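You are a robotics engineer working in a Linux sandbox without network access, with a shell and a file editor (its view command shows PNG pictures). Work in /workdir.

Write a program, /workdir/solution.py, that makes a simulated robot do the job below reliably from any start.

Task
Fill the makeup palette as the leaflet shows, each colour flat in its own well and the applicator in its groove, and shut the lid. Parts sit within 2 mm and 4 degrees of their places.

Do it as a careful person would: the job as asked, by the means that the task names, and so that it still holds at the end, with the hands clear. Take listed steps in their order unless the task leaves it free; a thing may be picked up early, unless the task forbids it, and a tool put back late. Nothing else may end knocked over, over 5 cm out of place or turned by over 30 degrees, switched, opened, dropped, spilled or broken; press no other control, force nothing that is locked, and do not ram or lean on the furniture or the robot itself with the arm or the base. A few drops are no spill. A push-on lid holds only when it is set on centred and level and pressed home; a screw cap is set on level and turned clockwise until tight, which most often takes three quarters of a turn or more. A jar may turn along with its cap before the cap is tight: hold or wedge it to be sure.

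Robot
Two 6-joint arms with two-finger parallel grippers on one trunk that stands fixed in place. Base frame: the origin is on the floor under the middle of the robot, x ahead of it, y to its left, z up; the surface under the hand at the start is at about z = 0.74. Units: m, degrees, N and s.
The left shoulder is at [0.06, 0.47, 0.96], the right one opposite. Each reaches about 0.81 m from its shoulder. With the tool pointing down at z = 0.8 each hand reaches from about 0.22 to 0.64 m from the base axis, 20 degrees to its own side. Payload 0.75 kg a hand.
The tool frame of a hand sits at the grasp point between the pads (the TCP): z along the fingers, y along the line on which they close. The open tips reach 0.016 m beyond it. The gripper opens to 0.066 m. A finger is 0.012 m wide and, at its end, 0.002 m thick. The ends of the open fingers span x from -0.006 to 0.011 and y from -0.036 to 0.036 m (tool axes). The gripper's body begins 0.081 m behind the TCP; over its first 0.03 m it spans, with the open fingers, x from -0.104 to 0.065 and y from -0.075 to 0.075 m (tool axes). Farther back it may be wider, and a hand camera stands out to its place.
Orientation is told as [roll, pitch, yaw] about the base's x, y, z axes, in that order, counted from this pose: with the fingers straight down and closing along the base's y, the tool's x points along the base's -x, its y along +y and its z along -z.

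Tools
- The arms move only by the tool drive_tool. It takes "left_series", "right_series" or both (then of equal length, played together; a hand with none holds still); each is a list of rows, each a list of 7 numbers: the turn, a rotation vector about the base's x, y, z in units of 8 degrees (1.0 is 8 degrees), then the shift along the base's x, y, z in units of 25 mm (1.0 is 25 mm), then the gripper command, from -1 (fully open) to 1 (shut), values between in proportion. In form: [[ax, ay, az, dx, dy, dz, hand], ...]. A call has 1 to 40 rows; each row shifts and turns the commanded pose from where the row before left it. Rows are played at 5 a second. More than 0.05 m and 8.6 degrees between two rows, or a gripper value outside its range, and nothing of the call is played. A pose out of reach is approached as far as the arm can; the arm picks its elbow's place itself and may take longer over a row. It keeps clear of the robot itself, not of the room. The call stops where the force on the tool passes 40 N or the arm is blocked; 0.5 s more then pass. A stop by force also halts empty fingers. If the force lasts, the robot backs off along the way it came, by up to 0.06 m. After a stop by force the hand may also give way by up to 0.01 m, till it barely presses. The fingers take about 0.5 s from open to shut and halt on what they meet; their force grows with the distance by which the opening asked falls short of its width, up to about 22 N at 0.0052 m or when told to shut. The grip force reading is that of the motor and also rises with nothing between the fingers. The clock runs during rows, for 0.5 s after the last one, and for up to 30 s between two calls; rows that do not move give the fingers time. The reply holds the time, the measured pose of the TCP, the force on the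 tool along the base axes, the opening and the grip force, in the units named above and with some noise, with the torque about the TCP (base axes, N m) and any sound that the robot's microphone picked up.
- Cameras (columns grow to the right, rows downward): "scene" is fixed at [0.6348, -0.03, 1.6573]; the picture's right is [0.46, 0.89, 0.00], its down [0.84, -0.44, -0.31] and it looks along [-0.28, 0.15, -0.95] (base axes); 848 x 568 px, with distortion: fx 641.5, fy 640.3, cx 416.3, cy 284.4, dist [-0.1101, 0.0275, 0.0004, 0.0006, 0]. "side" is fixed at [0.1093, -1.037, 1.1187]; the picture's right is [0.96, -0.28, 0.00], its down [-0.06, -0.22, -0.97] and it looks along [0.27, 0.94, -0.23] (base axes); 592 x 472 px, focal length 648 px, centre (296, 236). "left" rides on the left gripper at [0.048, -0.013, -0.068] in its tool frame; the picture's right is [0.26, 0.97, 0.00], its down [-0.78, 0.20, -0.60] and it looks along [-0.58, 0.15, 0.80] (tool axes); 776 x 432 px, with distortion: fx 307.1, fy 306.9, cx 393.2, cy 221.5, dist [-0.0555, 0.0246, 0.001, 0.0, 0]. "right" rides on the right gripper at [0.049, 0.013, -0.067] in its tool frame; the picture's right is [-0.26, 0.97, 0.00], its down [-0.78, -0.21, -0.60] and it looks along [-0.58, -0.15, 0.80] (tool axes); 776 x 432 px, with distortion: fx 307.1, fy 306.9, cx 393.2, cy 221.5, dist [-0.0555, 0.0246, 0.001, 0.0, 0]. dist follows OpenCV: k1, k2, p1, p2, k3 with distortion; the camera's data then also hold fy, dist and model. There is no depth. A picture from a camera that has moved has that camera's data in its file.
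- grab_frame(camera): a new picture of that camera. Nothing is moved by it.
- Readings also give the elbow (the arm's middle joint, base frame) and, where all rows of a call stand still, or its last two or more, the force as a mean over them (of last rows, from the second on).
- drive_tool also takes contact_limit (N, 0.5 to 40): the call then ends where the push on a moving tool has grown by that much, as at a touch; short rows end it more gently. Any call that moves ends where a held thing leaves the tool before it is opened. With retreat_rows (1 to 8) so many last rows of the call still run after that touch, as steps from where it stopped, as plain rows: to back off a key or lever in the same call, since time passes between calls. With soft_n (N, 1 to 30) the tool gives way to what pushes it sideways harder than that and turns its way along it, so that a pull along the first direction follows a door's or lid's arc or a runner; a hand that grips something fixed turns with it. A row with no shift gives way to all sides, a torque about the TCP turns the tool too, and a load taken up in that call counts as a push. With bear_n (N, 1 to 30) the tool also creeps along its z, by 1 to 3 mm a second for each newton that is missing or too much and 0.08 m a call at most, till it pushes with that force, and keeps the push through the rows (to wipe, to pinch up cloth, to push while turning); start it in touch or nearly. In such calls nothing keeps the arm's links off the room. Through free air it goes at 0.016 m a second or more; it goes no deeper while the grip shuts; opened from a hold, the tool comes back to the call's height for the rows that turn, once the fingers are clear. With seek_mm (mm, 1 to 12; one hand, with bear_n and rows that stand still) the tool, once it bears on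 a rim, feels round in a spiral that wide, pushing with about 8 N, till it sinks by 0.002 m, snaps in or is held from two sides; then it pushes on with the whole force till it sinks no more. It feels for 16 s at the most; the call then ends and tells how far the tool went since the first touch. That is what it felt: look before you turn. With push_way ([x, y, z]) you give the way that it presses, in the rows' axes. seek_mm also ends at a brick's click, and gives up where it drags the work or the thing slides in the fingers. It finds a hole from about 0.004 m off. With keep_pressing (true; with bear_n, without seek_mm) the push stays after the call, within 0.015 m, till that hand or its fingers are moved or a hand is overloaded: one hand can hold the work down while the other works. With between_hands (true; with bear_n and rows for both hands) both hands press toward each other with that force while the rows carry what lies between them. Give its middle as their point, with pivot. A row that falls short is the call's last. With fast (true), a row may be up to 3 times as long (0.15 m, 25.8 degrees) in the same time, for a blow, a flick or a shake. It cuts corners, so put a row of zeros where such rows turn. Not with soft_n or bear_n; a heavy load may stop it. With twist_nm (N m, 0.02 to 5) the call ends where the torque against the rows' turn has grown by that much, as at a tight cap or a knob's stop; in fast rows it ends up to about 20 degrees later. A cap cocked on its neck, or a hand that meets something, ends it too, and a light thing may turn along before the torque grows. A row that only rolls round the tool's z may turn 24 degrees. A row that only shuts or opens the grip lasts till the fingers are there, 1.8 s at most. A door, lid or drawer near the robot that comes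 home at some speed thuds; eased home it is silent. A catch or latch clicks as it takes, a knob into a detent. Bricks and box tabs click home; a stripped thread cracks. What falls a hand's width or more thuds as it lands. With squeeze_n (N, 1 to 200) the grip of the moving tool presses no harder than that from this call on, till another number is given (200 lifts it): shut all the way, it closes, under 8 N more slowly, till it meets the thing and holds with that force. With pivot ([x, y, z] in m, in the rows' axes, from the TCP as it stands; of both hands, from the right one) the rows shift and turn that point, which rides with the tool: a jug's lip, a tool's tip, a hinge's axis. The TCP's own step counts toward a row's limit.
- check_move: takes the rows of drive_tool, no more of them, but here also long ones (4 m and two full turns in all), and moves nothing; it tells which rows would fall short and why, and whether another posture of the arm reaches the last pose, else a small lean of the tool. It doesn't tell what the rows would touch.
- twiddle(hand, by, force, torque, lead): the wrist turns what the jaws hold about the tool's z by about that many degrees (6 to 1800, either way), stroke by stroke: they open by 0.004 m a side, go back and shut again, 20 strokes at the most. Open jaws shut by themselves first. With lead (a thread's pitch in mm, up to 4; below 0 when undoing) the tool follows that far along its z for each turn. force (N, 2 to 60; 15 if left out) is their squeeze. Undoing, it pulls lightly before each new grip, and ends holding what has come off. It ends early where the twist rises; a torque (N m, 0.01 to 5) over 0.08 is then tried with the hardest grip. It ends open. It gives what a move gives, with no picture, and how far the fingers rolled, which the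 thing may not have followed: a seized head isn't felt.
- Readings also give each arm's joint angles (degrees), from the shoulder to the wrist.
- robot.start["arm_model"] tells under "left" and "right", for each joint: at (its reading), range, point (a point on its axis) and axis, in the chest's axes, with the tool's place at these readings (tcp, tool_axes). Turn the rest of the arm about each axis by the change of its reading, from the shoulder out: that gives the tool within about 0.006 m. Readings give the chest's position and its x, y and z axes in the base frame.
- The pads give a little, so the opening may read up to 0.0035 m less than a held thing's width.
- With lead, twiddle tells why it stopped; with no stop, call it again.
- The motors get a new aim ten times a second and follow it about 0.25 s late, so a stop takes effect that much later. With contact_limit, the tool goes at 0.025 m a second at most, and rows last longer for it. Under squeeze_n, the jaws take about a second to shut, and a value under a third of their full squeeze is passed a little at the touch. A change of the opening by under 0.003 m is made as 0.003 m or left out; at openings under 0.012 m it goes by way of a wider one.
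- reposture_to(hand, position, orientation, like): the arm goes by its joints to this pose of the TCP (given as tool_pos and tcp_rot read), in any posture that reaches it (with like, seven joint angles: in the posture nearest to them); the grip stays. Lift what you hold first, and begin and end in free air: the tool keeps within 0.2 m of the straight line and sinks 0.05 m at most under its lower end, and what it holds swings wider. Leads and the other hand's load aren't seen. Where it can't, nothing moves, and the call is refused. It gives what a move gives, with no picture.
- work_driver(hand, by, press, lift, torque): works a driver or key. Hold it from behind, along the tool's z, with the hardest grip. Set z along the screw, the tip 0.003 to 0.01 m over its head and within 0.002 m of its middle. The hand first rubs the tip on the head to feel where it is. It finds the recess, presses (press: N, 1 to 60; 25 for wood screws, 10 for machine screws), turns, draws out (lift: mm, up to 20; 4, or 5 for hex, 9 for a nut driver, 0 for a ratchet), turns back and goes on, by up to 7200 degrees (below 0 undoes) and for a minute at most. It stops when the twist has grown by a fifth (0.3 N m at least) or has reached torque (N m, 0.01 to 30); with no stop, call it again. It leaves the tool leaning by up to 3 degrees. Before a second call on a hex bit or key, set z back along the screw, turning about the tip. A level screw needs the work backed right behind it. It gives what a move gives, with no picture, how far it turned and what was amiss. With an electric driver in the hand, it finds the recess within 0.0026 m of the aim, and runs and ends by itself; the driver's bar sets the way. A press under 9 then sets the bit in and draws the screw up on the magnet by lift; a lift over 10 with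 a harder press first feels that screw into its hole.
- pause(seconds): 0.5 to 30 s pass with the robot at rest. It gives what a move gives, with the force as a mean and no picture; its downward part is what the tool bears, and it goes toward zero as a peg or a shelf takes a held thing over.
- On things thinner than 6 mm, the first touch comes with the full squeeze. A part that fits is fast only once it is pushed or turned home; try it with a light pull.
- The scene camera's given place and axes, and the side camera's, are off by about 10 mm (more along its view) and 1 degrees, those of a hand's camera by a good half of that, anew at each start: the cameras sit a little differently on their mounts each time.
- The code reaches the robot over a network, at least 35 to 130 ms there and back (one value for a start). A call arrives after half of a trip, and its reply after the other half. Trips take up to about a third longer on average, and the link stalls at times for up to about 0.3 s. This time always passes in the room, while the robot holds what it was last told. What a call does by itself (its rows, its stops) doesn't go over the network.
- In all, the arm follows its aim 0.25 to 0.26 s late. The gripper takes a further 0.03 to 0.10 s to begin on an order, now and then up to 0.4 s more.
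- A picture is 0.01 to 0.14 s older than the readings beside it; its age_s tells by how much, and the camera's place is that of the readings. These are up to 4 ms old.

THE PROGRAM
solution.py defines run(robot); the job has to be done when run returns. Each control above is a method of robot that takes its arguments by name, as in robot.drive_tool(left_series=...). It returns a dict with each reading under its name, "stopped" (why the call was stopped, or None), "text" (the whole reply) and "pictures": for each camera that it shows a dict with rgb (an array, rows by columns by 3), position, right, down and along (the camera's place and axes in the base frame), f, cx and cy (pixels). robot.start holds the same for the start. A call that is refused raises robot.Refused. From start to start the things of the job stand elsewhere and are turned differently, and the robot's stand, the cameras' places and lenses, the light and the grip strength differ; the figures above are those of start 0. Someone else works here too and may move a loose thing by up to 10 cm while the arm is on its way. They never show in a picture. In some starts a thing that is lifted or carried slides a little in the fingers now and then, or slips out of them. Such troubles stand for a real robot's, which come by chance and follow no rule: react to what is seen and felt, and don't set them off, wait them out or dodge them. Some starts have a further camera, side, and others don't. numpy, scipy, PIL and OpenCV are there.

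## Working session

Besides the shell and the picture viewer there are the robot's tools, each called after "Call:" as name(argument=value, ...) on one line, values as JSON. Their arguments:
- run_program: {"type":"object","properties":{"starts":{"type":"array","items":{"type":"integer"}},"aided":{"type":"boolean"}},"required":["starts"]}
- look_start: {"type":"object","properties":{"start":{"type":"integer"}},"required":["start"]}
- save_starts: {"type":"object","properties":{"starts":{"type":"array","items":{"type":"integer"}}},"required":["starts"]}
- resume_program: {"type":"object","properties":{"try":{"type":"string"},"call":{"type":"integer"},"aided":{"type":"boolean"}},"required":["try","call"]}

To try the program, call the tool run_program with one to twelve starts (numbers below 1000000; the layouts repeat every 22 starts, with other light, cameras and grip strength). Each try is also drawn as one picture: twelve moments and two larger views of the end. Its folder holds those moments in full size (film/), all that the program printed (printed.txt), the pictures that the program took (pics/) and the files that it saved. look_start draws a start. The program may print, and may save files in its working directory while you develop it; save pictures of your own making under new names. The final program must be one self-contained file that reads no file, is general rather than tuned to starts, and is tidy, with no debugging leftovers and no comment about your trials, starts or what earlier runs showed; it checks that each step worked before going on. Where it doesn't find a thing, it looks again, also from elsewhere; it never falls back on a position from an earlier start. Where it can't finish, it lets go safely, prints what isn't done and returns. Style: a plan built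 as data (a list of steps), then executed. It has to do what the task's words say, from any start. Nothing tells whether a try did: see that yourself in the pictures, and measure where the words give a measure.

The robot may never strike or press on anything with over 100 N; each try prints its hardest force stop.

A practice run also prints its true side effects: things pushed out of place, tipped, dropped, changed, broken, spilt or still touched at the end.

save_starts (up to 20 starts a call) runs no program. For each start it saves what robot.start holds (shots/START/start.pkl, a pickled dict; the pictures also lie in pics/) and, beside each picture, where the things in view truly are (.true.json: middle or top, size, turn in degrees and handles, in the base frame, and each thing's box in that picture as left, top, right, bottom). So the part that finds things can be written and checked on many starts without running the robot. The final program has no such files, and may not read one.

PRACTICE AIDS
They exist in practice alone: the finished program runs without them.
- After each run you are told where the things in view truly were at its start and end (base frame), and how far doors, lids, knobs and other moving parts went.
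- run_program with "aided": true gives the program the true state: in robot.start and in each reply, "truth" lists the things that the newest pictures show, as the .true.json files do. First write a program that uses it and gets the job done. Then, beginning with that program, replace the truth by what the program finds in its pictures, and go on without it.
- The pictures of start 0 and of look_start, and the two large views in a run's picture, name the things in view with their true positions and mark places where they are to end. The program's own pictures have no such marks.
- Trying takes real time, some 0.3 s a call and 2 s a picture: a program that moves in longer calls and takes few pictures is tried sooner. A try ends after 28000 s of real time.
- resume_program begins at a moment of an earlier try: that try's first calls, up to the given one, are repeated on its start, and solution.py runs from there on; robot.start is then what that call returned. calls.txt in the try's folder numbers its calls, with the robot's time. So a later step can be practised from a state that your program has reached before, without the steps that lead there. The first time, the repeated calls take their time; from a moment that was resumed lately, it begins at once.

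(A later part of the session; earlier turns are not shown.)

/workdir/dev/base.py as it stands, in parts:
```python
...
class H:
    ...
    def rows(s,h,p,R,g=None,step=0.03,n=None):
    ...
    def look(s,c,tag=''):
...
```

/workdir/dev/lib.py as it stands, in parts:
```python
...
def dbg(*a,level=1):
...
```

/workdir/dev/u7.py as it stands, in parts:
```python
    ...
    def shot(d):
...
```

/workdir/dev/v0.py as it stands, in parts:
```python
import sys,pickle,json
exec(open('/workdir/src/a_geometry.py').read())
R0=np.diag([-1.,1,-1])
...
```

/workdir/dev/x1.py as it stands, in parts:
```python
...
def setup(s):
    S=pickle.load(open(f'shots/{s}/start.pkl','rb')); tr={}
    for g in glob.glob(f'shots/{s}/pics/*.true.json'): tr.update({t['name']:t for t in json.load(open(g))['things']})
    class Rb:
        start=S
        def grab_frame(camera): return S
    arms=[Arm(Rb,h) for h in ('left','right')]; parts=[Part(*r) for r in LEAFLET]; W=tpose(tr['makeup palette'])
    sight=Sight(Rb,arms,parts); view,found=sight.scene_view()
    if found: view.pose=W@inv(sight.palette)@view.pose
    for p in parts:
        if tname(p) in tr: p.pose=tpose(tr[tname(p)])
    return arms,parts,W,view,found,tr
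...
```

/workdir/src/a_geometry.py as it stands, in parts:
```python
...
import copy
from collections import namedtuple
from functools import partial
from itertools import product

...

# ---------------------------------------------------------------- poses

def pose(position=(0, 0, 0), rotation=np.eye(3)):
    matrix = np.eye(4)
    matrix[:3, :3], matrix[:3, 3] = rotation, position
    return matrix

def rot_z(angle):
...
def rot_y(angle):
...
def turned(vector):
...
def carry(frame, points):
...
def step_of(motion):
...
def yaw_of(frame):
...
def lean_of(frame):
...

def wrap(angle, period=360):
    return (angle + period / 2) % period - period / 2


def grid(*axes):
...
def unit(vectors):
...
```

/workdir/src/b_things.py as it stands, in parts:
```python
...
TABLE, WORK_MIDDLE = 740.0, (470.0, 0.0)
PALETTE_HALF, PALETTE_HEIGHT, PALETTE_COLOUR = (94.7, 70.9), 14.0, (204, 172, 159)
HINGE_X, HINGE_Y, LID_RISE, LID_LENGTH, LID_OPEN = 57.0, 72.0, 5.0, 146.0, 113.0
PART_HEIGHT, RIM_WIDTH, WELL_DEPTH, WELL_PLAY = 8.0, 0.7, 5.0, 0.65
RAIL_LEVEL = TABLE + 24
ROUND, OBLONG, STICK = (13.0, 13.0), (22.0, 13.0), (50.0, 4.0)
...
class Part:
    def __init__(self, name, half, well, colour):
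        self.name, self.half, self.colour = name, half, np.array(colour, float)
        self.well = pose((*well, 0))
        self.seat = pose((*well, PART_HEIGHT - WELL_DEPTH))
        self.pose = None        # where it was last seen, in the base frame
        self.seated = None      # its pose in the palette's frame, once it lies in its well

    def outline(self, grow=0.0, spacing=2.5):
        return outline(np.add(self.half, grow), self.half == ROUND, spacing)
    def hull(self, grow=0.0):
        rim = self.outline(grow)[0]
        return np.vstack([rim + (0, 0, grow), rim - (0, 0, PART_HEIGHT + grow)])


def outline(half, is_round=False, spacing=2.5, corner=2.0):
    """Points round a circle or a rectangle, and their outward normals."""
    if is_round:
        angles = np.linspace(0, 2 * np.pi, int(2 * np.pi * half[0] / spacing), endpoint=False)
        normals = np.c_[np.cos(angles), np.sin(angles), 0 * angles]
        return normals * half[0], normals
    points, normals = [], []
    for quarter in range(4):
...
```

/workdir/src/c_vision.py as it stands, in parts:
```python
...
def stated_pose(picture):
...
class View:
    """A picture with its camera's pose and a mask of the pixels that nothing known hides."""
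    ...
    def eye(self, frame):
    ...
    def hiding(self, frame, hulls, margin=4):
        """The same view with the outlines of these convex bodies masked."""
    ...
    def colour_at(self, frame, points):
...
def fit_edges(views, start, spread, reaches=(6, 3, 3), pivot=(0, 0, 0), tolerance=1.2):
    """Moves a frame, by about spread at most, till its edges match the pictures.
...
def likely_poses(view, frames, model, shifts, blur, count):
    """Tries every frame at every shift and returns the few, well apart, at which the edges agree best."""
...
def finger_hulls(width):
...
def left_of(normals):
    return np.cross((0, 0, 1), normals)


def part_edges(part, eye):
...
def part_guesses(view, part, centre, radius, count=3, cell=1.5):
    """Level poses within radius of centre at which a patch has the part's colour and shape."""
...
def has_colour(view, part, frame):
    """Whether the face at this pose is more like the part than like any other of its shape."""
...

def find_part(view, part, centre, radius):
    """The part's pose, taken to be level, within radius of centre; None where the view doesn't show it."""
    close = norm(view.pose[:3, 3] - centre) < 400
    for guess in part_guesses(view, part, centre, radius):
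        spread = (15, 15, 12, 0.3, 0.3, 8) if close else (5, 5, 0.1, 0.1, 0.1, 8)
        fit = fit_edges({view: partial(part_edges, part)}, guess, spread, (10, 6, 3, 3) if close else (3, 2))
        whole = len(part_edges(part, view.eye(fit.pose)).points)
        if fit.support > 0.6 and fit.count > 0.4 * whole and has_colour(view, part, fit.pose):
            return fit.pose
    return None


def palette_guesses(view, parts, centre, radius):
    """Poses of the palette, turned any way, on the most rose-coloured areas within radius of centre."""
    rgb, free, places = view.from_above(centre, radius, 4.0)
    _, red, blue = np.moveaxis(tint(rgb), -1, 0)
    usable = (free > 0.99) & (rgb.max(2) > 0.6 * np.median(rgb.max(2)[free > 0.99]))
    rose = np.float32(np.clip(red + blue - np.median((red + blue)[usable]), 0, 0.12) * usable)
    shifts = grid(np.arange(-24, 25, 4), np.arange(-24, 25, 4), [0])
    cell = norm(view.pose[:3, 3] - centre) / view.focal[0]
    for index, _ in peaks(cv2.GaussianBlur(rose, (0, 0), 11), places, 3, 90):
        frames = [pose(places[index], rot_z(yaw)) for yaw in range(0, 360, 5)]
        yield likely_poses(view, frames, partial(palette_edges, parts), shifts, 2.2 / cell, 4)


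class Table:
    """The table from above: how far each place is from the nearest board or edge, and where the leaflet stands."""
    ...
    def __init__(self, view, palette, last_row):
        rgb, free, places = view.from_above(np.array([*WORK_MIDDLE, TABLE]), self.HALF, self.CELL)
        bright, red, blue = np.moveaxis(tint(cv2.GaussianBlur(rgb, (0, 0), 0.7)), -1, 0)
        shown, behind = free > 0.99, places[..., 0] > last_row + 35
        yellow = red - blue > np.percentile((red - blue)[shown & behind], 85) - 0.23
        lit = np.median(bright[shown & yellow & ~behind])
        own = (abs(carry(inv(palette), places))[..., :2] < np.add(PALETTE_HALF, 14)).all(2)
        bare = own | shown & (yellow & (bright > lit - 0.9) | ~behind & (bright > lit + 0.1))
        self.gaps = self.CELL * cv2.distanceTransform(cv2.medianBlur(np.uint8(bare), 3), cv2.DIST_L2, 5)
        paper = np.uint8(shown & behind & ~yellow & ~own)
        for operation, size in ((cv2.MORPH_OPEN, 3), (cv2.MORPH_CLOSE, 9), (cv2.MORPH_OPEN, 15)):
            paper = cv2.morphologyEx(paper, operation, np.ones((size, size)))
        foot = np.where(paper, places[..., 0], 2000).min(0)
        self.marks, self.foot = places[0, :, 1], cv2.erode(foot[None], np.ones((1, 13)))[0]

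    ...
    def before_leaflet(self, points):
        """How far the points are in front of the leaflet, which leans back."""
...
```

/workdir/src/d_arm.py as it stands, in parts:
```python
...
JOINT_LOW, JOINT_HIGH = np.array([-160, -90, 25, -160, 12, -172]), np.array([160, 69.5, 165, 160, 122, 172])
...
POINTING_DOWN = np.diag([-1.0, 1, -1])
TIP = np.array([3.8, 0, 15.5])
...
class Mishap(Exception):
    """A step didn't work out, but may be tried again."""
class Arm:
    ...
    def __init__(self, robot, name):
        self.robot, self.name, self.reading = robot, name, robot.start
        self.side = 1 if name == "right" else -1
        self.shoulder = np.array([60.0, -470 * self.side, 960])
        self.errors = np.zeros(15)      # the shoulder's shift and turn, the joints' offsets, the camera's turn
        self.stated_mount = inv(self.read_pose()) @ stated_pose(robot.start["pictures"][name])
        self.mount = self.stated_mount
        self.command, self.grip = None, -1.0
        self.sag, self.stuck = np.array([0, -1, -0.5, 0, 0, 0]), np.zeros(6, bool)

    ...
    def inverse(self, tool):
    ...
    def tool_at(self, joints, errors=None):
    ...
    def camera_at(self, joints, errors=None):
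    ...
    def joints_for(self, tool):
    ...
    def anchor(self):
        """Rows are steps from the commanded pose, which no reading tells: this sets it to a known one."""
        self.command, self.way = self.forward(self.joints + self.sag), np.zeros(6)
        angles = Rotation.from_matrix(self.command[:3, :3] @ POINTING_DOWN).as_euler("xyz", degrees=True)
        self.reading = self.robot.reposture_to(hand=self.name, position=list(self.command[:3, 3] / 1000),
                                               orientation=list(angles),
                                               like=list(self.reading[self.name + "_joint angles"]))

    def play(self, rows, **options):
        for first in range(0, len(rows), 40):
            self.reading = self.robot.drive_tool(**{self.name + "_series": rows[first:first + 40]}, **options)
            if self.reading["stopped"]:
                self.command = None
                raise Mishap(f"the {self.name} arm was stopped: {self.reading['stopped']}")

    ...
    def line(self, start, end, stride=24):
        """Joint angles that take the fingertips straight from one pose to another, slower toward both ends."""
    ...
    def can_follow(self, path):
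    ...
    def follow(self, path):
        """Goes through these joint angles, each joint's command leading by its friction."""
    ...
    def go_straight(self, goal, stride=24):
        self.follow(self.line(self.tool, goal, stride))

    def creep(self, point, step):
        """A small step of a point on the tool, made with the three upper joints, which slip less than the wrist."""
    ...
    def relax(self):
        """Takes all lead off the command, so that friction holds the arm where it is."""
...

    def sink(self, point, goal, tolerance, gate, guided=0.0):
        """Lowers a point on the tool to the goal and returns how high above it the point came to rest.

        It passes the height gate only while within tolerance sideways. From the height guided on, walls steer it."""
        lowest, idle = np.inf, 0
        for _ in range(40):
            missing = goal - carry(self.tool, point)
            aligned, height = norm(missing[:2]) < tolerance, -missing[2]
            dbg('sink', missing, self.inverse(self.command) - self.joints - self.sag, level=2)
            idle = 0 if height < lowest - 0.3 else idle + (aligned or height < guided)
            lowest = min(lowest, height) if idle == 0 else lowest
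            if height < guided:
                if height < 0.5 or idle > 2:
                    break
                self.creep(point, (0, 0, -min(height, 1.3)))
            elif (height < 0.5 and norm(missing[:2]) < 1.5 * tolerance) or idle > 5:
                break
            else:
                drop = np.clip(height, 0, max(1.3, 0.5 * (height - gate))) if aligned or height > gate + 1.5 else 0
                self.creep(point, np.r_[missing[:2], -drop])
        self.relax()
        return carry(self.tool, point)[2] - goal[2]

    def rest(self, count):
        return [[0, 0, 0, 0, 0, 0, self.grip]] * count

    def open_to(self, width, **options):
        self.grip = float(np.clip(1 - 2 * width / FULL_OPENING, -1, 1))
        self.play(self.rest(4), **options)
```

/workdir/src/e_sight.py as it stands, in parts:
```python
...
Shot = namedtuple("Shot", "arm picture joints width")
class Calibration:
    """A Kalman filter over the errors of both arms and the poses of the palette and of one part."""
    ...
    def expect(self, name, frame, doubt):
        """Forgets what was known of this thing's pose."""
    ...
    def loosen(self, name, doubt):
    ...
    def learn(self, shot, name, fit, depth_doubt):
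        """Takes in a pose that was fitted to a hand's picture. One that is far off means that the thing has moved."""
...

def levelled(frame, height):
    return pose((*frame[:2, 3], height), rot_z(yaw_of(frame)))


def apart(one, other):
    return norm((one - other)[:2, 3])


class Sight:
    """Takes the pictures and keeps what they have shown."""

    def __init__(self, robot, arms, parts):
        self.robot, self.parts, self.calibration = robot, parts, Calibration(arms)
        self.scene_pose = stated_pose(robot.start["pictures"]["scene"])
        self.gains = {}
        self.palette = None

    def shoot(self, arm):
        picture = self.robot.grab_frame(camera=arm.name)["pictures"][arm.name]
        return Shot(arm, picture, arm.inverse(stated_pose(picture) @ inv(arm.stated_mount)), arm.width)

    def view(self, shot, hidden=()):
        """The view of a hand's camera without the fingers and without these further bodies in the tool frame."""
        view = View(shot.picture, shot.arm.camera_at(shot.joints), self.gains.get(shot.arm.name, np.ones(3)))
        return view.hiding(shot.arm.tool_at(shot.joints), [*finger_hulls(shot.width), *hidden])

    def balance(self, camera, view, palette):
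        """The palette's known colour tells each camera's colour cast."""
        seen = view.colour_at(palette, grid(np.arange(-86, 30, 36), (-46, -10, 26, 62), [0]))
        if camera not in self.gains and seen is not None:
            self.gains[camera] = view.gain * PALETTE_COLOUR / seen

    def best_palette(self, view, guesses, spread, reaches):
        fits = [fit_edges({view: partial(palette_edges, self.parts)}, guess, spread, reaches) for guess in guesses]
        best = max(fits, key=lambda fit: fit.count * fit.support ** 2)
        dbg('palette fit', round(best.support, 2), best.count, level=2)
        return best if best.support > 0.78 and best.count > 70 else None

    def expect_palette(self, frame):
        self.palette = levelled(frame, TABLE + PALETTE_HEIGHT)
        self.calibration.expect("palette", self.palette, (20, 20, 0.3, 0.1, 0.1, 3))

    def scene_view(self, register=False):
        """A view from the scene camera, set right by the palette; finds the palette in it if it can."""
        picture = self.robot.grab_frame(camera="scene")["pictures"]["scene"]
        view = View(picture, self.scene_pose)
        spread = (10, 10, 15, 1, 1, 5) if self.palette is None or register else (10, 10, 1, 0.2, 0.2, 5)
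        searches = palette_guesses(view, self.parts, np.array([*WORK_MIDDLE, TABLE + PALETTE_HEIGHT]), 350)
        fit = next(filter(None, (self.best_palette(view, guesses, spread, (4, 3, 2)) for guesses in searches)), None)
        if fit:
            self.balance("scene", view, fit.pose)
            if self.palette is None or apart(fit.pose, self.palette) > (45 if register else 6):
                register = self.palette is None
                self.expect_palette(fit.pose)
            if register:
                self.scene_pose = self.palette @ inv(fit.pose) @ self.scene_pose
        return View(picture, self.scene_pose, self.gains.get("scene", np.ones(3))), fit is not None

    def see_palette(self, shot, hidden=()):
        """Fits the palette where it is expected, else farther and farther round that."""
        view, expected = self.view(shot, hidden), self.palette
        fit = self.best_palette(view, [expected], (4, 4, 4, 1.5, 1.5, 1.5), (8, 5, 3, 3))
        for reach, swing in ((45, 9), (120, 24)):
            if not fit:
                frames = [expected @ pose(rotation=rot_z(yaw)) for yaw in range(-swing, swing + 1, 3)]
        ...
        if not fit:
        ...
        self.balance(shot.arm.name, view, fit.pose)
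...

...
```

View /workdir/tmp/m.png

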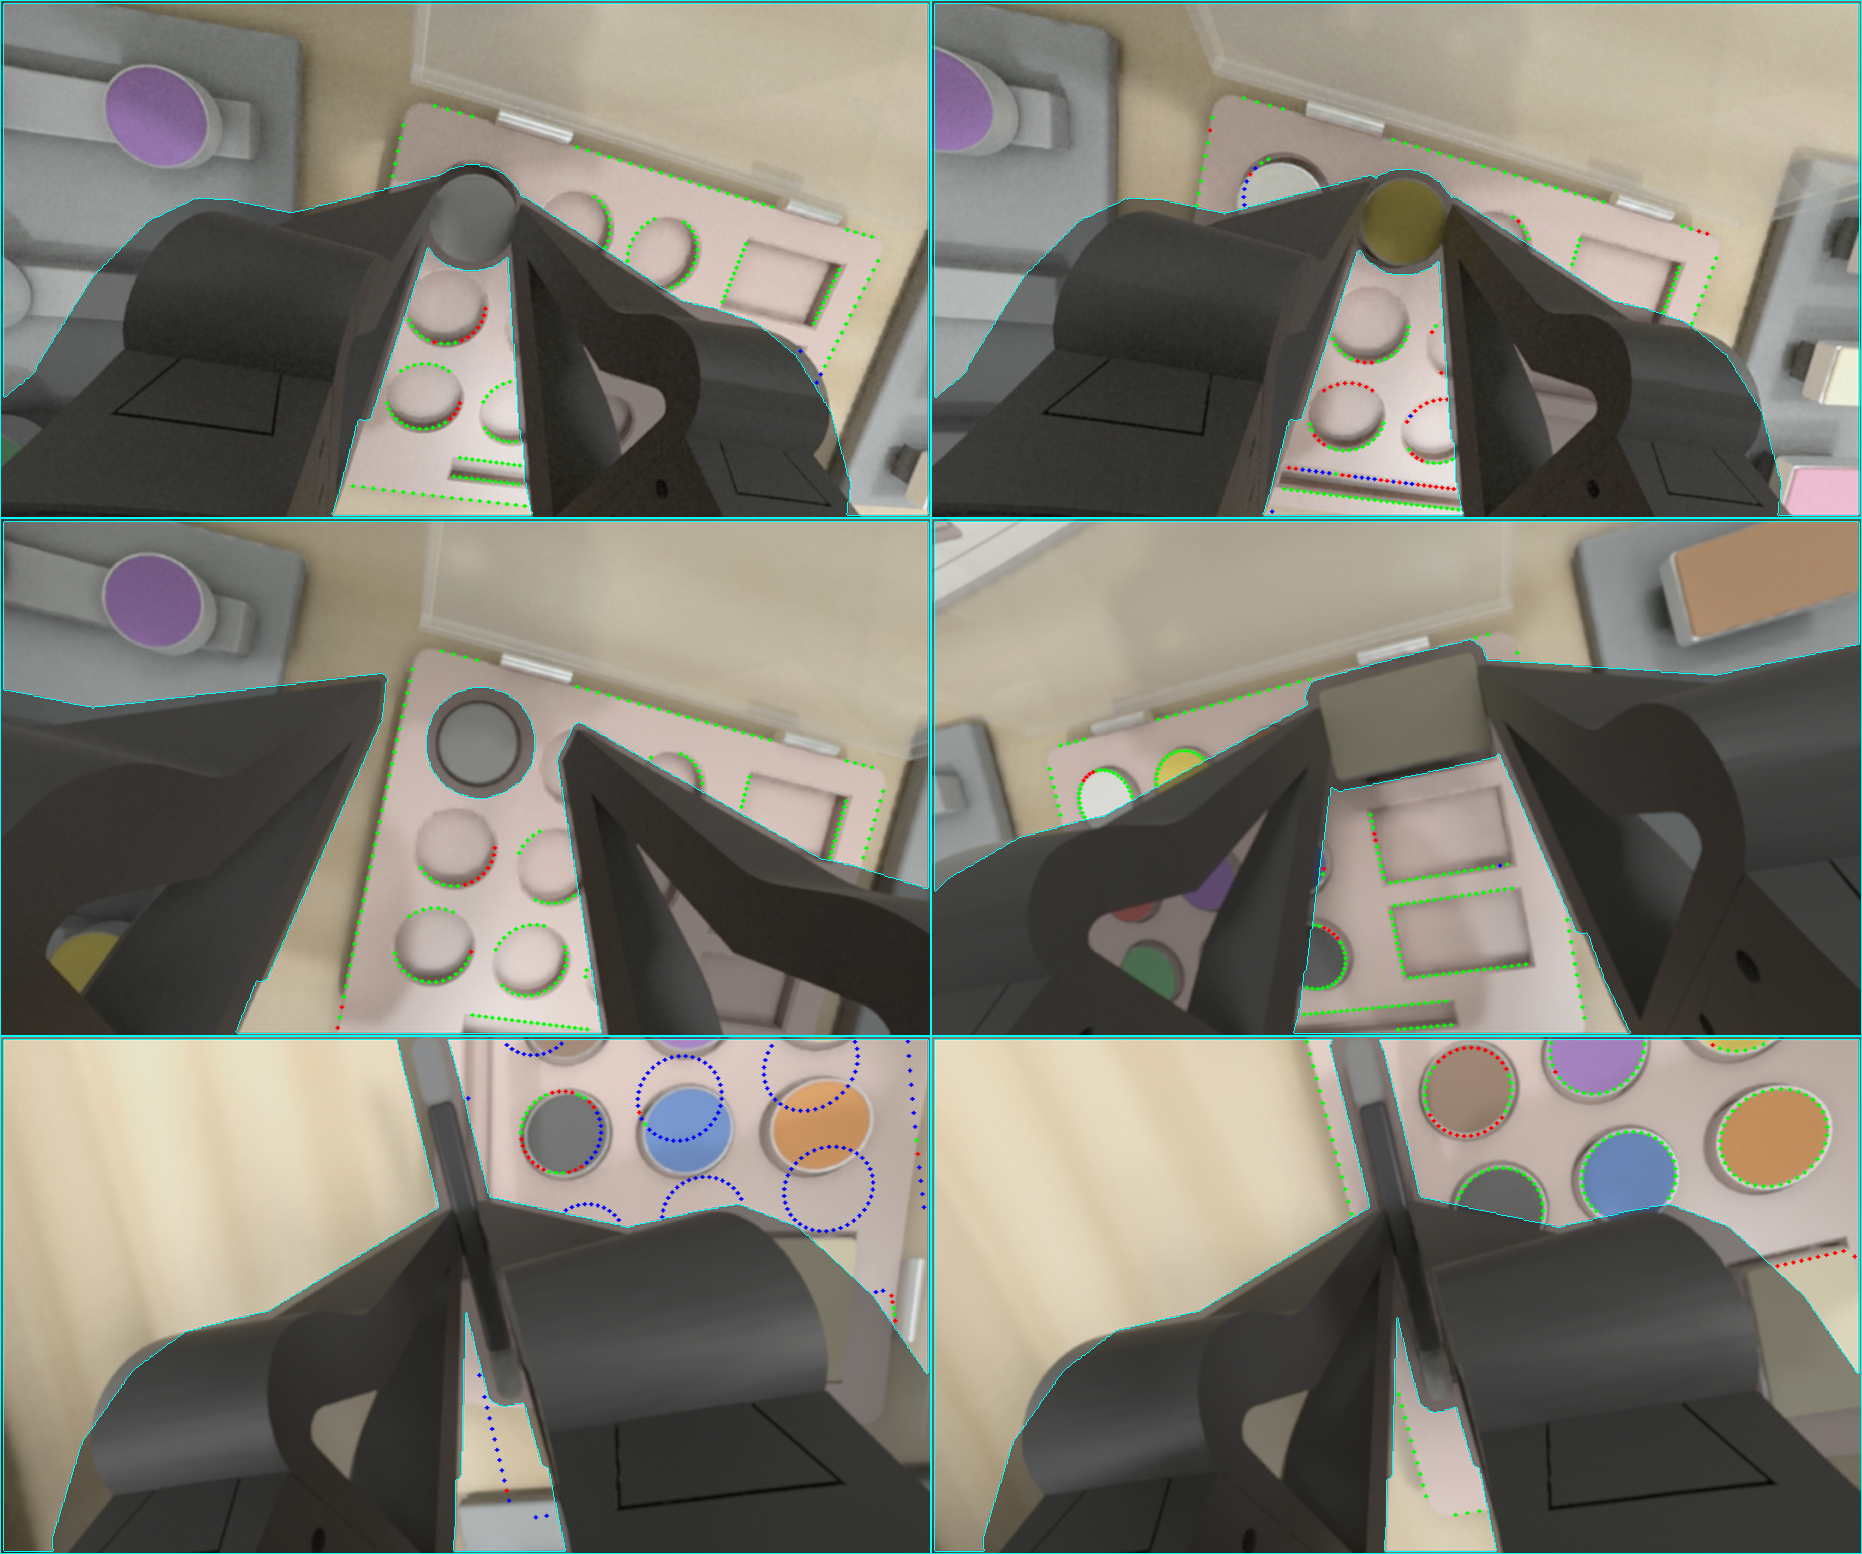

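```bash
cd /workdir; cp -r src tmp/src_v1; python3 - <<'E'
s=open('src/b_things.py').read()
s=s.replace('''        self.seated = None      # its pose in the palette's frame, once it lies in its well
''','''        self.seated = None      # its pose in the palette's frame, once it lies in its well
        self.tried, self.not_at = [], []    # the stances in which it was reached for; places that proved empty
''').replace('''        return np.vstack([rim + (0, 0, grow), rim - (0, 0, PART_HEIGHT + grow)])
''','''        return np.vstack([rim + (0, 0, grow), rim - (0, 0, PART_HEIGHT + grow)])

    def twin(self, frame, yaw):
        """Of the poses in which the part looks the same, the one nearest to this yaw."""
        turn = yaw - yaw_of(frame)
        return frame @ pose(rotation=rot_z(turn if self.half == ROUND else 180 * round(turn / 180)))

    def width_across(self, frame, heading):
        return 2 * self.half[int(abs(wrap(heading - yaw_of(frame), 180)) < 45)]
''')
s+='''

def off_palette(palette, points):
    """How far the points lie outside the palette, seen from above."""
    return (abs(carry(inv(palette), points))[..., :2] - PALETTE_HALF).max(-1)


def lid_frame(palette, angle):
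    """The frame at the lid's hinged edge: the lid runs along -y and its outer face looks along z."""
    return palette @ pose((0, HINGE_Y, 0), turned((-angle, 0, 0))) @ pose((0, 0, LID_RISE))
'''
open('src/b_things.py','w').write(s)

s=open('src/a_geometry.py').read()
s=s.replace('''def wrap(angle''','''def levelled(frame, height):
    return pose((*frame[:2, 3], height), rot_z(yaw_of(frame)))


def apart(one, other):
    return norm((one - other)[:2, 3])


def wrap(angle''').replace('''# ---------------------------------------------------------------- poses

''','''# ---------------------------------------------------------------- poses

UP = np.array([0, 0, 1.0])


''')
open('src/a_geometry.py','w').write(s)

s=open('src/c_vision.py').read()
old=s[s.index('def find_part('):s.index('def palette_guesses')]
new='''def part_finds(view, part, centre, radius):
    """The poses within radius of centre at which the view shows the part, the likeliest first."""
    close, views = norm(view.pose[:3, 3] - centre) < 400, {view: partial(part_edges, part)}
    for guess in part_guesses(view, part, centre, radius):
        if close:
            flat, leaning = (fit_edges(views, guess, (15, 15, 12, lean, lean, 8), (10, 6, 3, 3)) for lean in (0.3, 10))
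            fit = leaning if flat.support < 0.8 and leaning.support > flat.support + 0.12 else flat
        else:
            fit = fit_edges(views, guess, (5, 5, 0.1, 0.1, 0.1, 8), (3, 2))
        if shows(view, part, fit):
            yield fit.pose


def shows(view, part, fit):
    whole = len(part_edges(part, view.eye(fit.pose)).points)
    return fit.support > 0.6 and fit.count > 0.4 * whole and has_colour(view, part, fit.pose)


'''
s=s.replace(old,new)
s=s.replace("own = (abs(carry(inv(palette), places))[..., :2] < np.add(PALETTE_HALF, 14)).all(2)","own = off_palette(palette, places) < 14")
s=s.replace("return np.cross((0, 0, 1), normals)","return np.cross(UP, normals)")
open('src/c_vision.py','w').write(s)

s=open('src/d_arm.py').read()
old=s[s.index('    def sink('):s.index('    def rest(')]
new='''    def sink(self, point, goal, tolerance, gate):
        """Lowers a point on the tool to the goal, or till it rests on something, and returns what is still missing.

        It passes the height gate over the goal only while it is within tolerance sideways."""
        previous, idle = np.inf, 0
        for _ in range(40):
            missing = goal - carry(self.tool, point)
            aside, height = norm(missing[:2]), -missing[2]
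            dbg('sink', missing, self.inverse(self.command) - self.joints - self.sag, level=2)
            may_drop = aside < tolerance or height > gate + 1.5
            idle, previous = (idle + may_drop) * (abs(height - previous) < 0.25), height
            if height < -0.8 or (height < 0.5 and aside < 1.5 * tolerance) or idle > 5:
                break
            self.creep(point, np.r_[missing[:2], -may_drop * np.clip(height, 0, max(1.3, 0.5 * (height - gate)))])
        return missing

    def press(self, point, level):
        """Pushes a point on the tool lightly down toward the level and returns the height at which it rests."""
        for _ in range(3):
            height = carry(self.tool, point)[2] - level
            dbg('press', round(height, 2), level=2)
            if height > 0.6:
                self.creep(point, (0, 0, -min(height + 0.5, 4)))
        self.relax()
        return carry(self.tool, point)[2]

'''
s=s.replace(old,new)
s=s.replace('''        self.reading = self.robot.reposture_to(hand=self.name, position=list(self.command[:3, 3] / 1000),
                                               orientation=list(angles),
                                               like=list(self.reading[self.name + "_joint angles"]))
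''','''        with suppress(self.robot.Refused):
            self.reading = self.robot.reposture_to(hand=self.name, position=list(self.command[:3, 3] / 1000),
                                                   orientation=list(angles),
                                                   like=list(self.reading[self.name + "_joint angles"]))
''')
s=s.replace('''            if self.reading["stopped"]:
''','''            self.clicked |= "click" in str(self.reading.get("heard"))
            if self.reading["stopped"]:
''').replace("self.command, self.grip = None, -1.0\n","self.command, self.grip, self.clicked = None, -1.0, False\n")
s=s.replace('''    def play(self, rows, **options):
        for first in range(0, len(rows), 40):
            self.reading = self.robot.drive_tool(**{self.name + "_series": rows[first:first + 40]}, **options)
''','''    def play(self, rows):
        for first in range(0, len(rows), 40):
            self.reading = self.robot.drive_tool(**{self.name + "_series": rows[first:first + 40]})
''').replace('''    def open_to(self, width, **options):''','''    def open_to(self, width):''').replace("self.play(self.rest(4), **options)","self.play(self.rest(4))")
s=s.replace('''        self.follow(self.line(self.tool, goal, stride))
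''','''        path = self.line(self.tool, goal, stride)
        if not self.can_follow(path):
            raise Mishap(f"the {self.name} arm can't go straight there")
        self.follow(path)

    def rise_to(self, level):
        """Lifts the fingertips straight up to the level, if they are lower."""
        below = level - carry(self.tool, TIP)[2]
        if below > 3:
            self.follow(self.line(self.tool, pose(below * UP) @ self.tool, 7))
''')
open('src/d_arm.py','w').write(s)
s=open('src/a_geometry.py').read()
s=s.replace("from collections import namedtuple\n","from collections import namedtuple\nfrom contextlib import suppress\n")
open('src/a_geometry.py','w').write(s)

s=open('src/e_sight.py').read()
s=s[:s.index('def levelled(')]+'''class Sight:
    """Takes the pictures and keeps what they have shown."""

    def __init__(self, robot, arms, parts):
        self.robot, self.parts, self.calibration = robot, parts, Calibration(arms)
        self.scene_pose, self.gains = stated_pose(robot.start["pictures"]["scene"]), {}
        self.palette, self.palette_is_sure = None, False

    def shoot(self, arm):
        picture = self.robot.grab_frame(camera=arm.name)["pictures"][arm.name]
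        return Shot(arm, picture, arm.inverse(stated_pose(picture) @ inv(arm.stated_mount)), arm.width)

    def view(self, shot, hidden=()):
        """The view of a hand's camera without the fingers and without these further bodies in the tool frame."""
        view = View(shot.picture, shot.arm.camera_at(shot.joints), self.gains.get(shot.arm.name, np.ones(3)))
        return view.hiding(shot.arm.tool_at(shot.joints), [*finger_hulls(shot.width), *hidden])

    def balance(self, camera, view, palette):
        """The palette's known colour tells each camera's colour cast."""
        seen = view.colour_at(palette, grid(np.arange(-86, 30, 36), (-46, -10, 26, 62), [0]))
        if camera not in self.gains and seen is not None:
            self.gains[camera] = view.gain * PALETTE_COLOUR / seen

    # ---- the palette

    def best_palette(self, view, guesses, spread, reaches, needed):
        views = {view: partial(palette_edges, self.parts)}
        fits = [fit_edges(views, guess, spread, reaches, tolerance=0.4 + 0.4 * reaches[-1]) for guess in guesses]
        best = max(fits, key=lambda fit: fit.count * fit.support ** 2)
        dbg('palette fit', round(best.support, 2), best.count, level=2)
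        return best if best.support > needed and best.count > 70 else None

    def search_palette(self, view, spread=(10, 10, 15, 1, 1, 5)):
        """Looks for the palette anywhere and turned any way."""
        searches = palette_guesses(view, self.parts, np.array([*WORK_MIDDLE, TABLE + PALETTE_HEIGHT]), 350)
        fits = (self.best_palette(view, guesses, spread, (6, 4, 3, 2), 0.7) for guesses in searches)
        return next(filter(None, fits), None)

    def expect_palette(self, frame):
        self.palette, self.palette_is_sure = levelled(frame, TABLE + PALETTE_HEIGHT), False
        self.calibration.expect("palette", self.palette, (20, 20, 0.3, 0.1, 0.1, 3))

    def scene_view(self, register):
        """A view from the scene camera, and whether it shows the palette.

        With register the palette's known pose sets the camera's pose right, unless it has plainly moved."""
        picture = self.robot.grab_frame(camera="scene")["pictures"]["scene"]
        view, first = View(picture, self.scene_pose), self.palette is None
        fit = self.search_palette(view) if first or register else self.search_palette(view, (10, 10, 1, 0.2, 0.2, 5))
        if fit:
            self.balance("scene", view, fit.pose)
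            change = None if first else step_of(inv(self.palette) @ fit.pose)
            dbg('scene palette', round(fit.support, 2), change)
            moved = first or norm(change[:2]) > (40 if register else 7) or abs(change[5]) > 4
            if moved:
                self.expect_palette(fit.pose)
            if first or (register and not moved):
                self.scene_pose = self.palette @ inv(fit.pose) @ self.scene_pose
        return View(picture, self.scene_pose, self.gains.get("scene", np.ones(3))), fit is not None

    def see_palette(self, shot, hidden=(), from_afar=False):
        """Fits the palette at or near its place. A close view may mistake one well for the next, so it looks no farther."""
        view, expected = self.view(shot, hidden), self.palette
        fit = self.best_palette(view, [expected], (4, 4, 4, 1.5, 1.5, 1.5), (8, 5, 3, 3), 0.85)
        for reach, swing, needed in ((45, 9, 0.85), (120, 24, 0.75)) if from_afar else ((12, 6, 0.62),):
            if not fit:
                frames = [expected @ pose(rotation=rot_z(yaw)) for yaw in range(-swing, swing + 1, 3)]
                shifts = grid(*[np.arange(-reach, reach + 1, 3)] * 2, [0])
                guesses = likely_poses(view, frames, partial(palette_edges, self.parts), shifts, 3.5, 5)
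                spread = (10, 10, 10, 3, 3, 3) if from_afar else (4, 4, 4, 1.5, 1.5, 1.5)
                fit = self.best_palette(view, [expected, *guesses], spread, (10, 6, 6, 3, 3), needed)
        if not fit:
            self.palette_is_sure = False
            raise Mishap("the palette is not where it was")
        self.palette_is_sure |= from_afar
        self.balance(shot.arm.name, view, fit.pose)
        self.calibration.loosen("palette", (0.2, 0.2, 0, 0, 0, 0.1))
        self.palette = self.calibration.learn(shot, "palette", fit, 0.002)
        dbg('palette', round(fit.support, 2), fit.count, step_of(inv(expected) @ self.palette), level=1 + (fit.support > 0.85 and apart(expected, self.palette) < 2))

    # ---- the parts

    def search_part(self, view, part, centre, radius):
        """The part's pose, not at a place that has proved empty or that is another part's; None if it isn't seen."""
        barred = part.not_at + [self.palette @ other.seat for other in self.parts if other.seated is not None]
        finds = part_finds(view, part, centre, radius)
        return next((found for found in finds if all(apart(found, place) > 6 for place in barred)), None)

    def see_part(self, shot, part, first):
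        """Finds a part that lies at or near where it is expected, and refines its pose look by look."""
        view, expected = self.view(shot), part.pose
        finds = (self.search_part(view, part, expected[:3, 3], radius) for radius in (20, 120))
        found = next((frame for frame in finds if frame is not None), None)
        if found is None:
            part.pose, part.not_at = None, [expected]
            raise Mishap(f"the {part.name} is not where it was")
        if first:
            level = min((RAIL_LEVEL, TABLE + PART_HEIGHT), key=lambda level: abs(level - found[2, 3]))
            if abs(level - found[2, 3]) < 5 and lean_of(found) < 3 and off_palette(self.palette, found[:3, 3]) > 0:
                self.calibration.expect("part", levelled(found, level), (20, 20, 0.4, 0.3, 0.3, 20))
            else:
                self.calibration.expect("part", found, (20, 20, 10, 15, 15, 20))
        start = part.twin(found, yaw_of(self.calibration.frames["part"]))
        fit = fit_edges({view: partial(part_edges, part)}, start, (5, 5, 5, 1, 1, 3), (3, 3))
        seen = self.calibration.learn(shot, "part", fit, 0.012)
        part.pose = levelled(self.calibration.frames["part"], self.calibration.frames["part"][2, 3])
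        dbg('part', part.name, round(fit.support, 2), 'found', step_of(inv(expected) @ found)[:3], 'lean', round(lean_of(found), 1), 'residual', step_of(inv(part.pose) @ seen), 'z', round(part.pose[2, 3], 1), level=1 + (fit.support > 0.8 and norm((found - expected)[:3, 3]) < 6))

    def see_held(self, shot, part, expected):
        """The held part's pose in the tool frame. It may have slid and swung, but the pads keep it in their middle."""
        tool, view = shot.arm.tool_at(shot.joints), self.view(shot)
        across, views = abs(expected[1, :3]) > 0.7, {view: partial(part_edges, part)}
        starts = [tool @ expected]
        for guess in part_guesses(view, part, starts[0][:3, 3], 15, 1, 1.0):
            starts.append(pose((guess - starts[0])[:3, 3]) @ starts[0])
        fits = []
        for slide, swing in ((0.3, 0.5), (3, 6)):
            spread = np.r_[np.where(across, 0.5, (4, 4, slide)), np.where(across, swing, (0.3, 0.3, 1.5))]
            tries = [fit_edges(views, start, spread, (10, 6, 3, 3)) for start in starts]
            fits.append(max(tries, key=lambda fit: fit.count))
        best = fits[int(fits[0].support < 0.7 and fits[1].support > fits[0].support + 0.2)]
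        dbg('held', [(round(f.support, 2), f.count, step_of(inv(tool @ expected) @ f.pose)) for f in fits], level=1 + (best is fits[0] and best.support > 0.7))
        return inv(tool) @ best.pose if best.support > 0.5 else expected

    def palette_view(self, shot, doubtful):
        """The shot as a view in the palette's frame; the part that is in doubt has no say in where the palette is."""
        seat = inv(shot.arm.tool_at(shot.joints)) @ self.palette @ doubtful.seat
        self.see_palette(shot, [carry(seat, doubtful.hull(3))])
        view = self.view(shot)
        view.pose = inv(self.palette) @ view.pose
        return view


def lie_of(part, views):
    """The part's pose at its well, from several views in the palette's frame; None if it isn't there."""
    raised, models = part.seat @ pose(3 * UP), {view: partial(part_edges, part) for view in views}
    starts = [part.seat, raised] + part_guesses(views[0], part, raised[:3, 3], 12, 1, 1.0)
    fits = [fit_edges(models, start, (3, 3, 3, 6, 6, 3), (10, 6, 3, 3)) for start in starts]
    best = max(fits, key=lambda fit: fit.count)
    dbg('lie', part.name, round(best.support, 2), best.count, step_of(inv(part.seat) @ best.pose), 'highest', round(carry(inv(part.seat) @ best.pose, part.outline()[0])[:, 2].max(), 1))
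    return best.pose if best.support > 0.55 and any(has_colour(view, part, best.pose) for view in views) else None


def sits_flat(part, lie):
    offset = inv(part.seat) @ part.twin(lie, 0)
    highest = carry(offset, part.outline()[0])[:, 2].max()
    return norm(offset[:2, 3]) < 2 and abs(yaw_of(offset)) < 4 and highest < 2.8
'''
open('src/e_sight.py','w').write(s)
E
cat > src/f_routes.py <<'E'


# ---------------------------------------------------------------- grasps and routes

GRIP_DEPTH = 3.5
TRAVEL_LEVEL = RAIL_LEVEL + 22
TILTS = (10, 18, 26, 34, 40)
HEADINGS = {ROUND: np.arange(0, 360, 10), OBLONG: np.arange(0, 360, 90), STICK: np.arange(0, 360, 180)}

Stance = namedtuple("Stance", "arm camera_on_top tilt heading")
Grasp = namedtuple("Grasp", "strain take give target")


def grip_point(stance):
    """The place near the fingertips' lowest corner that takes hold, in the tool frame."""
    return TIP + (-4.3 if stance.camera_on_top else 4.3, 0, 0)


def hand_pose(stance, place):
    """The tool pose whose fingers lean by the tilt toward the heading, close level and have their grip at place."""
    rotation = rot_z(stance.heading) @ rot_y(-stance.tilt) @ POINTING_DOWN @ rot_z(180 * stance.camera_on_top)
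    return pose(place - rotation @ grip_point(stance), rotation)


def stances(arms, headings, tilts=TILTS):
    return [Stance(*choice) for choice in product(arms, (True, False), tilts, headings)]


def box_points(*ranges):
    points = grid(*(np.linspace(low, high, int((high - low) / 16) + 2) for low, high in ranges))
    return points[np.isclose(points[..., None], ranges).any((1, 2))]


HAND_POINTS = np.vstack([box_points((-28, 28), (-75, 75), (-100, -76)), box_points((-35, 35), (-35, 35), (-240, -100)),
                         box_points((-112, -55), (-23, 23), (-150, -103)), box_points((44, 66), (-26, 26), (-88, -66)),
                         box_points((-33, 33), (-55, 55), (-76, -45))])
FINGER_POINTS = np.vstack([grid((-1.5, 9), (-25, 0, 25), [15.5]), grid((-11, 14), (-35, 0, 35), [-12])])


class Room:
    """What the hands must keep clear of: the things on the table, the robot's trunk, the leaflet and the open lid."""

    def __init__(self, table=None, palette=None):
        self.table = table
        self.from_lid = None if palette is None else inv(lid_frame(palette, LID_OPEN))

    def gaps(self, tool):
        hand = carry(tool, HAND_POINTS)
        points = np.vstack([hand, carry(tool, FINGER_POINTS)])
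        gaps = [hand[:, 2].min() - RAIL_LEVEL + 10, (hand[:, 0] + np.maximum(abs(hand[:, 1]) - 400, 0)).min() - 165]
        if self.table is not None:
            gaps.append(self.table.before_leaflet(points))
        if self.from_lid is not None:
            beyond = abs(carry(self.from_lid, points) + (0, LID_LENGTH / 2, 0)) - (PALETTE_HALF[0], LID_LENGTH / 2, 4)
            gaps.append(norm(np.maximum(beyond, 0), axis=1).min())
        return np.array(gaps)

    def strain(self, stance, place, heights=(0, 30)):
        """How awkward it is to stand so at these heights over the place; infinite where it can't be done."""
        total = ((stance.tilt + (-28 if stance.camera_on_top else 28)) / 22) ** 2
        for height in heights:
            tool = hand_pose(stance, place + height * UP)
            joints = stance.arm.joints_for(tool)
            margins = np.minimum(joints - JOINT_LOW, JOINT_HIGH - joints)
            gap = self.gaps(tool).min() if margins.min() > 1.5 else 0
            if gap < 6:
                return np.inf
            total += (np.square(np.maximum(15 - margins, 0) / 12).sum() + (max(28 - gap, 0) / 10) ** 2) / len(heights)
        return total

    def is_easy(self, arms, part, frame):
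        return any(self.strain(stance, frame[:3, 3]) < 5 for stance in stances(arms, yaw_of(frame) + HEADINGS[part.half]))

    def route(self, arm, goal, load):
        """Joint angles along a clear way to the goal, kept as low as the fingers and the load's points allow."""
        ends, hanging = (arm.tool, goal), np.vstack([FINGER_POINTS, *load])
        needed = np.minimum(18, np.minimum(*map(self.gaps, ends)) - 3)
        detours = sorted(grid((0, 40, 110, 180), (0, 50, 110, 180), (0, 1)), key=lambda detour: detour @ (1.5, 1, 1))
        for rise, retreat, homeward in detours:
            vias = []
            for end in ends:
                back = (arm.shoulder - end[:3, 3] if homeward else -end[:3, 2]) * (1, 1, 0)
                vias.append(pose(retreat * unit(back) + max(TRAVEL_LEVEL + rise - carry(end, TIP)[2], 0) * UP) @ end)
            floor = min(carry(via, hanging)[:, 2].min() for via in vias)
            across = [arm.tool_at(joints) for joints in arm.line(*vias)]
            across = [pose(max(floor - carry(tool, hanging)[:, 2].min(), 0) * UP) @ tool for tool in across]
            path = [*arm.line(ends[0], vias[0]), *map(arm.joints_for, across), *arm.line(vias[1], goal)]
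            if arm.can_follow(path) and all(np.all(self.gaps(arm.tool_at(joints)) >= needed) for joints in path):
                return path
        raise Mishap(f"the {arm.name} arm has no clear way")

    def best_grasp(self, arms, part, source, target):
        """The least awkward stances for taking the part at the source pose and setting it down at the target pose."""
        headings, best = HEADINGS[part.half], Grasp(np.inf, None, None, target)
        for arm, camera_on_top, tilt in product(arms, (True, False), TILTS):
            options, costs, joints = [], [], []
            for frame in (source, target):
                options.append([Stance(arm, camera_on_top, tilt, yaw_of(frame) + heading) for heading in headings])
                costs.append(np.array([self.strain(stance, frame[:3, 3]) for stance in options[-1]]))
                joints.append(np.array([arm.joints_for(hand_pose(stance, frame[:3, 3])) for stance in options[-1]]))
            for tried in part.tried:
                if tried[:2] == (arm, camera_on_top):
                    costs[0] += 0.8 * (abs(wrap(yaw_of(source) + headings - tried.heading)) < 35) + 0.3 * (tilt == tried.tilt)
            swing = abs(joints[0][:, None] - joints[1]).max(2) / 90
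            total = (costs[0] + abs(joints[0] - arm.joints).max(1) / 400)[:, None] + 1.5 * costs[1] + swing ** 2
            if part.half != ROUND:
                total[(headings[:, None] - headings) % 180 != 0] = np.inf
            i, j = np.unravel_index(total.argmin(), total.shape)
            if total[i, j] < best.strain:
                best = Grasp(total[i, j], options[0][i], options[1][j], target)
        return best
E
cat > dev/w3.py <<'E'
exec(open('/workdir/dev/x1.py').read().split("if __name__")[0])
for s in map(int,sys.argv[1:]) if sys.argv[1:] else range(22):
    arms,parts,W,view,found,tr=setup(s)
    room=Room(Table(view,W,np.median([p.pose[0,3] for p in parts if p.pose is not None])+55),W)
    o=[[],[],[]]
    for p in parts:
        if p.pose is None: continue
        for k,T in enumerate((p.pose,W@p.seat)):
            o[k].append('%3.0f'%min(room.strain(st,T[:3,3]) for st in stances(arms,yaw_of(T)+HEADINGS[p.half])))
        o[2].append('%3.0f'%room.best_grasp(arms,p,p.pose,W@p.seat)[0])
    print('%2d'%s,W[:2,3].round(),'%4d'%yaw_of(W),'|',''.join(o[0]),'|',''.join(o[1]),'|',''.join(o[2]))
E
mv src/g_job.py tmp/g_job_v1.py; (python3 dev/w3.py $(seq 0 10) > tmp/a.txt & python3 dev/w3.py $(seq 11 21) > tmp/b.txt; wait); cat tmp/a.txt tmp/b.txt
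```

```text
Traceback (most recent call last):
  File "/workdir/dev/w3.py", line 3, in <module>
    arms,parts,W,view,found,tr=setup(s)
                               ~~~~~^^^
  File "<string>", line 9, in setup
TypeError: Sight.scene_view() missing 1 required positional argument: 'register'
Traceback (most recent call last):
  File "/workdir/dev/w3.py", line 3, in <module>
    arms,parts,W,view,found,tr=setup(s)
                               ~~~~~^^^
  File "<string>", line 9, in setup
TypeError: Sight.scene_view() missing 1 required positional argument: 'register'
```

```bash
cd /workdir; sed -i 's/sight.scene_view()/sight.scene_view(False)/' dev/x1.py; (python3 dev/w3.py $(seq 0 10) > tmp/a.txt & python3 dev/w3.py $(seq 11 21) > tmp/b.txt; wait); cat tmp/a.txt tmp/b.txt
```

```text
 0 [456.  -7.]  -91 |   0  0  0  0  0  0  0  0  0  0  0  0  0 |   0  0  0  0  0  0  0  0  0  0  0  0  0 |   1  1  1  0  0  0  0  0  0  1  0  0  1
 1 [510. -95.]  -82 |   0  0  0  0  0  0  0  0  0  0  0  0  0 |   0  0  0  0  0  0  0  0  0  0  0  0  0 |   3  1inf  1  1inf  0  1  3  1  0  0  1
 2 [454.   9.]  -97 |   0  0  0  0  0  0  0  0  0  0  0  0  0 |   0  0  0  0  0  0  0  0  0  0  0  0  0 |   1  1  1  0  0  0  0  0  0  1  0  0  2
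 3 [505. -55.]  -95 |   0  0  0  0  0  0  0  0  0  0  0  0  0 |   1  1  0  0  0  0  0  0  0  0  0  0  0 |   2  2inf  1  1  2  0  0  1  1  0  0  2
 4 [ 478. -125.] -171 |   0  0  0  0  0  0  0  0  0  0  0  0  0 |   2  1  0  0  0  0  0  0  0  0  0  0  0 |   3  2  4  1  1  3  1  3  1inf  2  1  2
 5 [485. -51.]  -95 |   0  0  0  0  0  0  0  0  0  0  0  0  0 |   0  1  0  0  0  0  0  0  0  0  0  0  0 |   1  2  4  0  0  1  0  0  1  1  0  1  2
 6 [463. -99.]  -97 |   0  0  0  0  0  0  0  0  0  0  0  0  0 |   0  0  0  0  0  0  0  0  0  0  0  0  0 |   1  1inf  1  1  2  0  0  1  1  0  0  1
 7 [501. -92.]  -97 |   0  0  0  0  0  0  0  0  0  0  0  0  0 |   1  0  0  0  0  0  0  0  0  0  0  0  0 |   2  1inf  1  2  6  0  1  2  1  0  0  2
 8 [503.  41.]  -97 |   0  0  0  0  0  0  0  0  0  0  0  0  0 |   0  0  0  0  0  0  0  0  0  1  0  0  0 |   1  1  1  0  0  0  0  0  0  2  0  0  4
 9 [490. -46.]  -87 |   0  0  0  0  0  0  0  0  0  0  0  0  0 |   0  1  0  0  0  0  0  0  0  0  0  0  0 |   1  2  4  0  0  1  0  0  1  1  0  0  1
10 [453. -34.]  175 |   0  0  0  0  0  0  0  0  0  0  0  0  0 |   3  1  1  0  0  0  0  0  0  0  0  0  0 |   7  3  1  2  1  0  1  0  0inf  3  3  2
11 [509.  -5.]  -96 |   0  0  0  0  0  0  0  0  0  0  0  0  0 |   0  1  1  0  0  0  0  0  0  0  0  0  0 |   1  2  2  0  0  1  0  0  0  1  0  0  2
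12 [461.  33.]  -89 |   0  0  0  0  0  0  0  0  0  0  0  0  0 |   0  0  0  0  0  0  0  0  0  0  0  0  0 |   1  1  1  0  0  0  0  0  0  1  0  0  1
13 [490. -38.]  -96 |   0  0  0  0  0  0  0  0  0  0  0  0  0 |   0  1  0  0  0  0  0  0  0  0  0  0  0 |   1  2  3  0  0  1  0  0  0  1  0  0  2
14 [511.  -9.]  -94 |   0  0  0  0  0  0  0  0  0  0  0  0  0 |   0  1  1  0  0  0  0  0  0  0  0  0  0 |   1  2  3  0  0  1  0  0  0  1  0  0  2
15 [538.   7.]   79 |   0  0  0  0  0  0  0  0  0  0  0  0  0 |   3  3  4  0  0  1  0  0  1inf  1  7inf | infinfinfinfinf 21inf 27  2infinfinfinf
16 [ 447. -112.]  -93 |   0  0  0  0  0  0  0  0  0  0  0  0  0 |   0  0  0  0  0  0  0  0  0  0  0  0  0 |   1  1inf  1  1  3  0  1  1  1  0  0  0
17 [ 437. -100.] -104 |   0  0  0  0  0  0  0  0  0  0  0  0  0 |   0  0  0  0  0  0  0  0  0  0  0  0  0 |   1  1  5  1  0  2  0  0  1  1  0  1  1
18 [ 444. -162.]  -88 |   0  0  0  0  0  0  0  0  0  0  0  0  0 |   0  0  0  0  0  0  0  0  0  0  0  0  0 |   1  1  4  1  2inf  1  2  1  1  0  0  0
19 [497.  45.]  -85 |   0  0  0  0  0  0  0  0  0  0  0  0  0 |   0  0  0  0  0  0  0  0  0  1  0  0  0 |   1  1  1  0  0  0  0  0  0  2  1  1  5
20 [ 486. -111.]  -91 |   0  0  0  0  0  0  0  0  0  0  0  0  0 |   0  0  0  0  0  0  0  0  0  0  0  0  0 |   2  1inf  1  2inf  0  1  2  1  0  0  1
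21 [441. -38.]  -94 |   0  0  0  0  0  0  0  0  0  0  0  0  0 |   0  0  0  0  0  0  0  0  0  0  0  0  0 |   1  1  2  0  0  0  0  0  0  1  0  0  1
```

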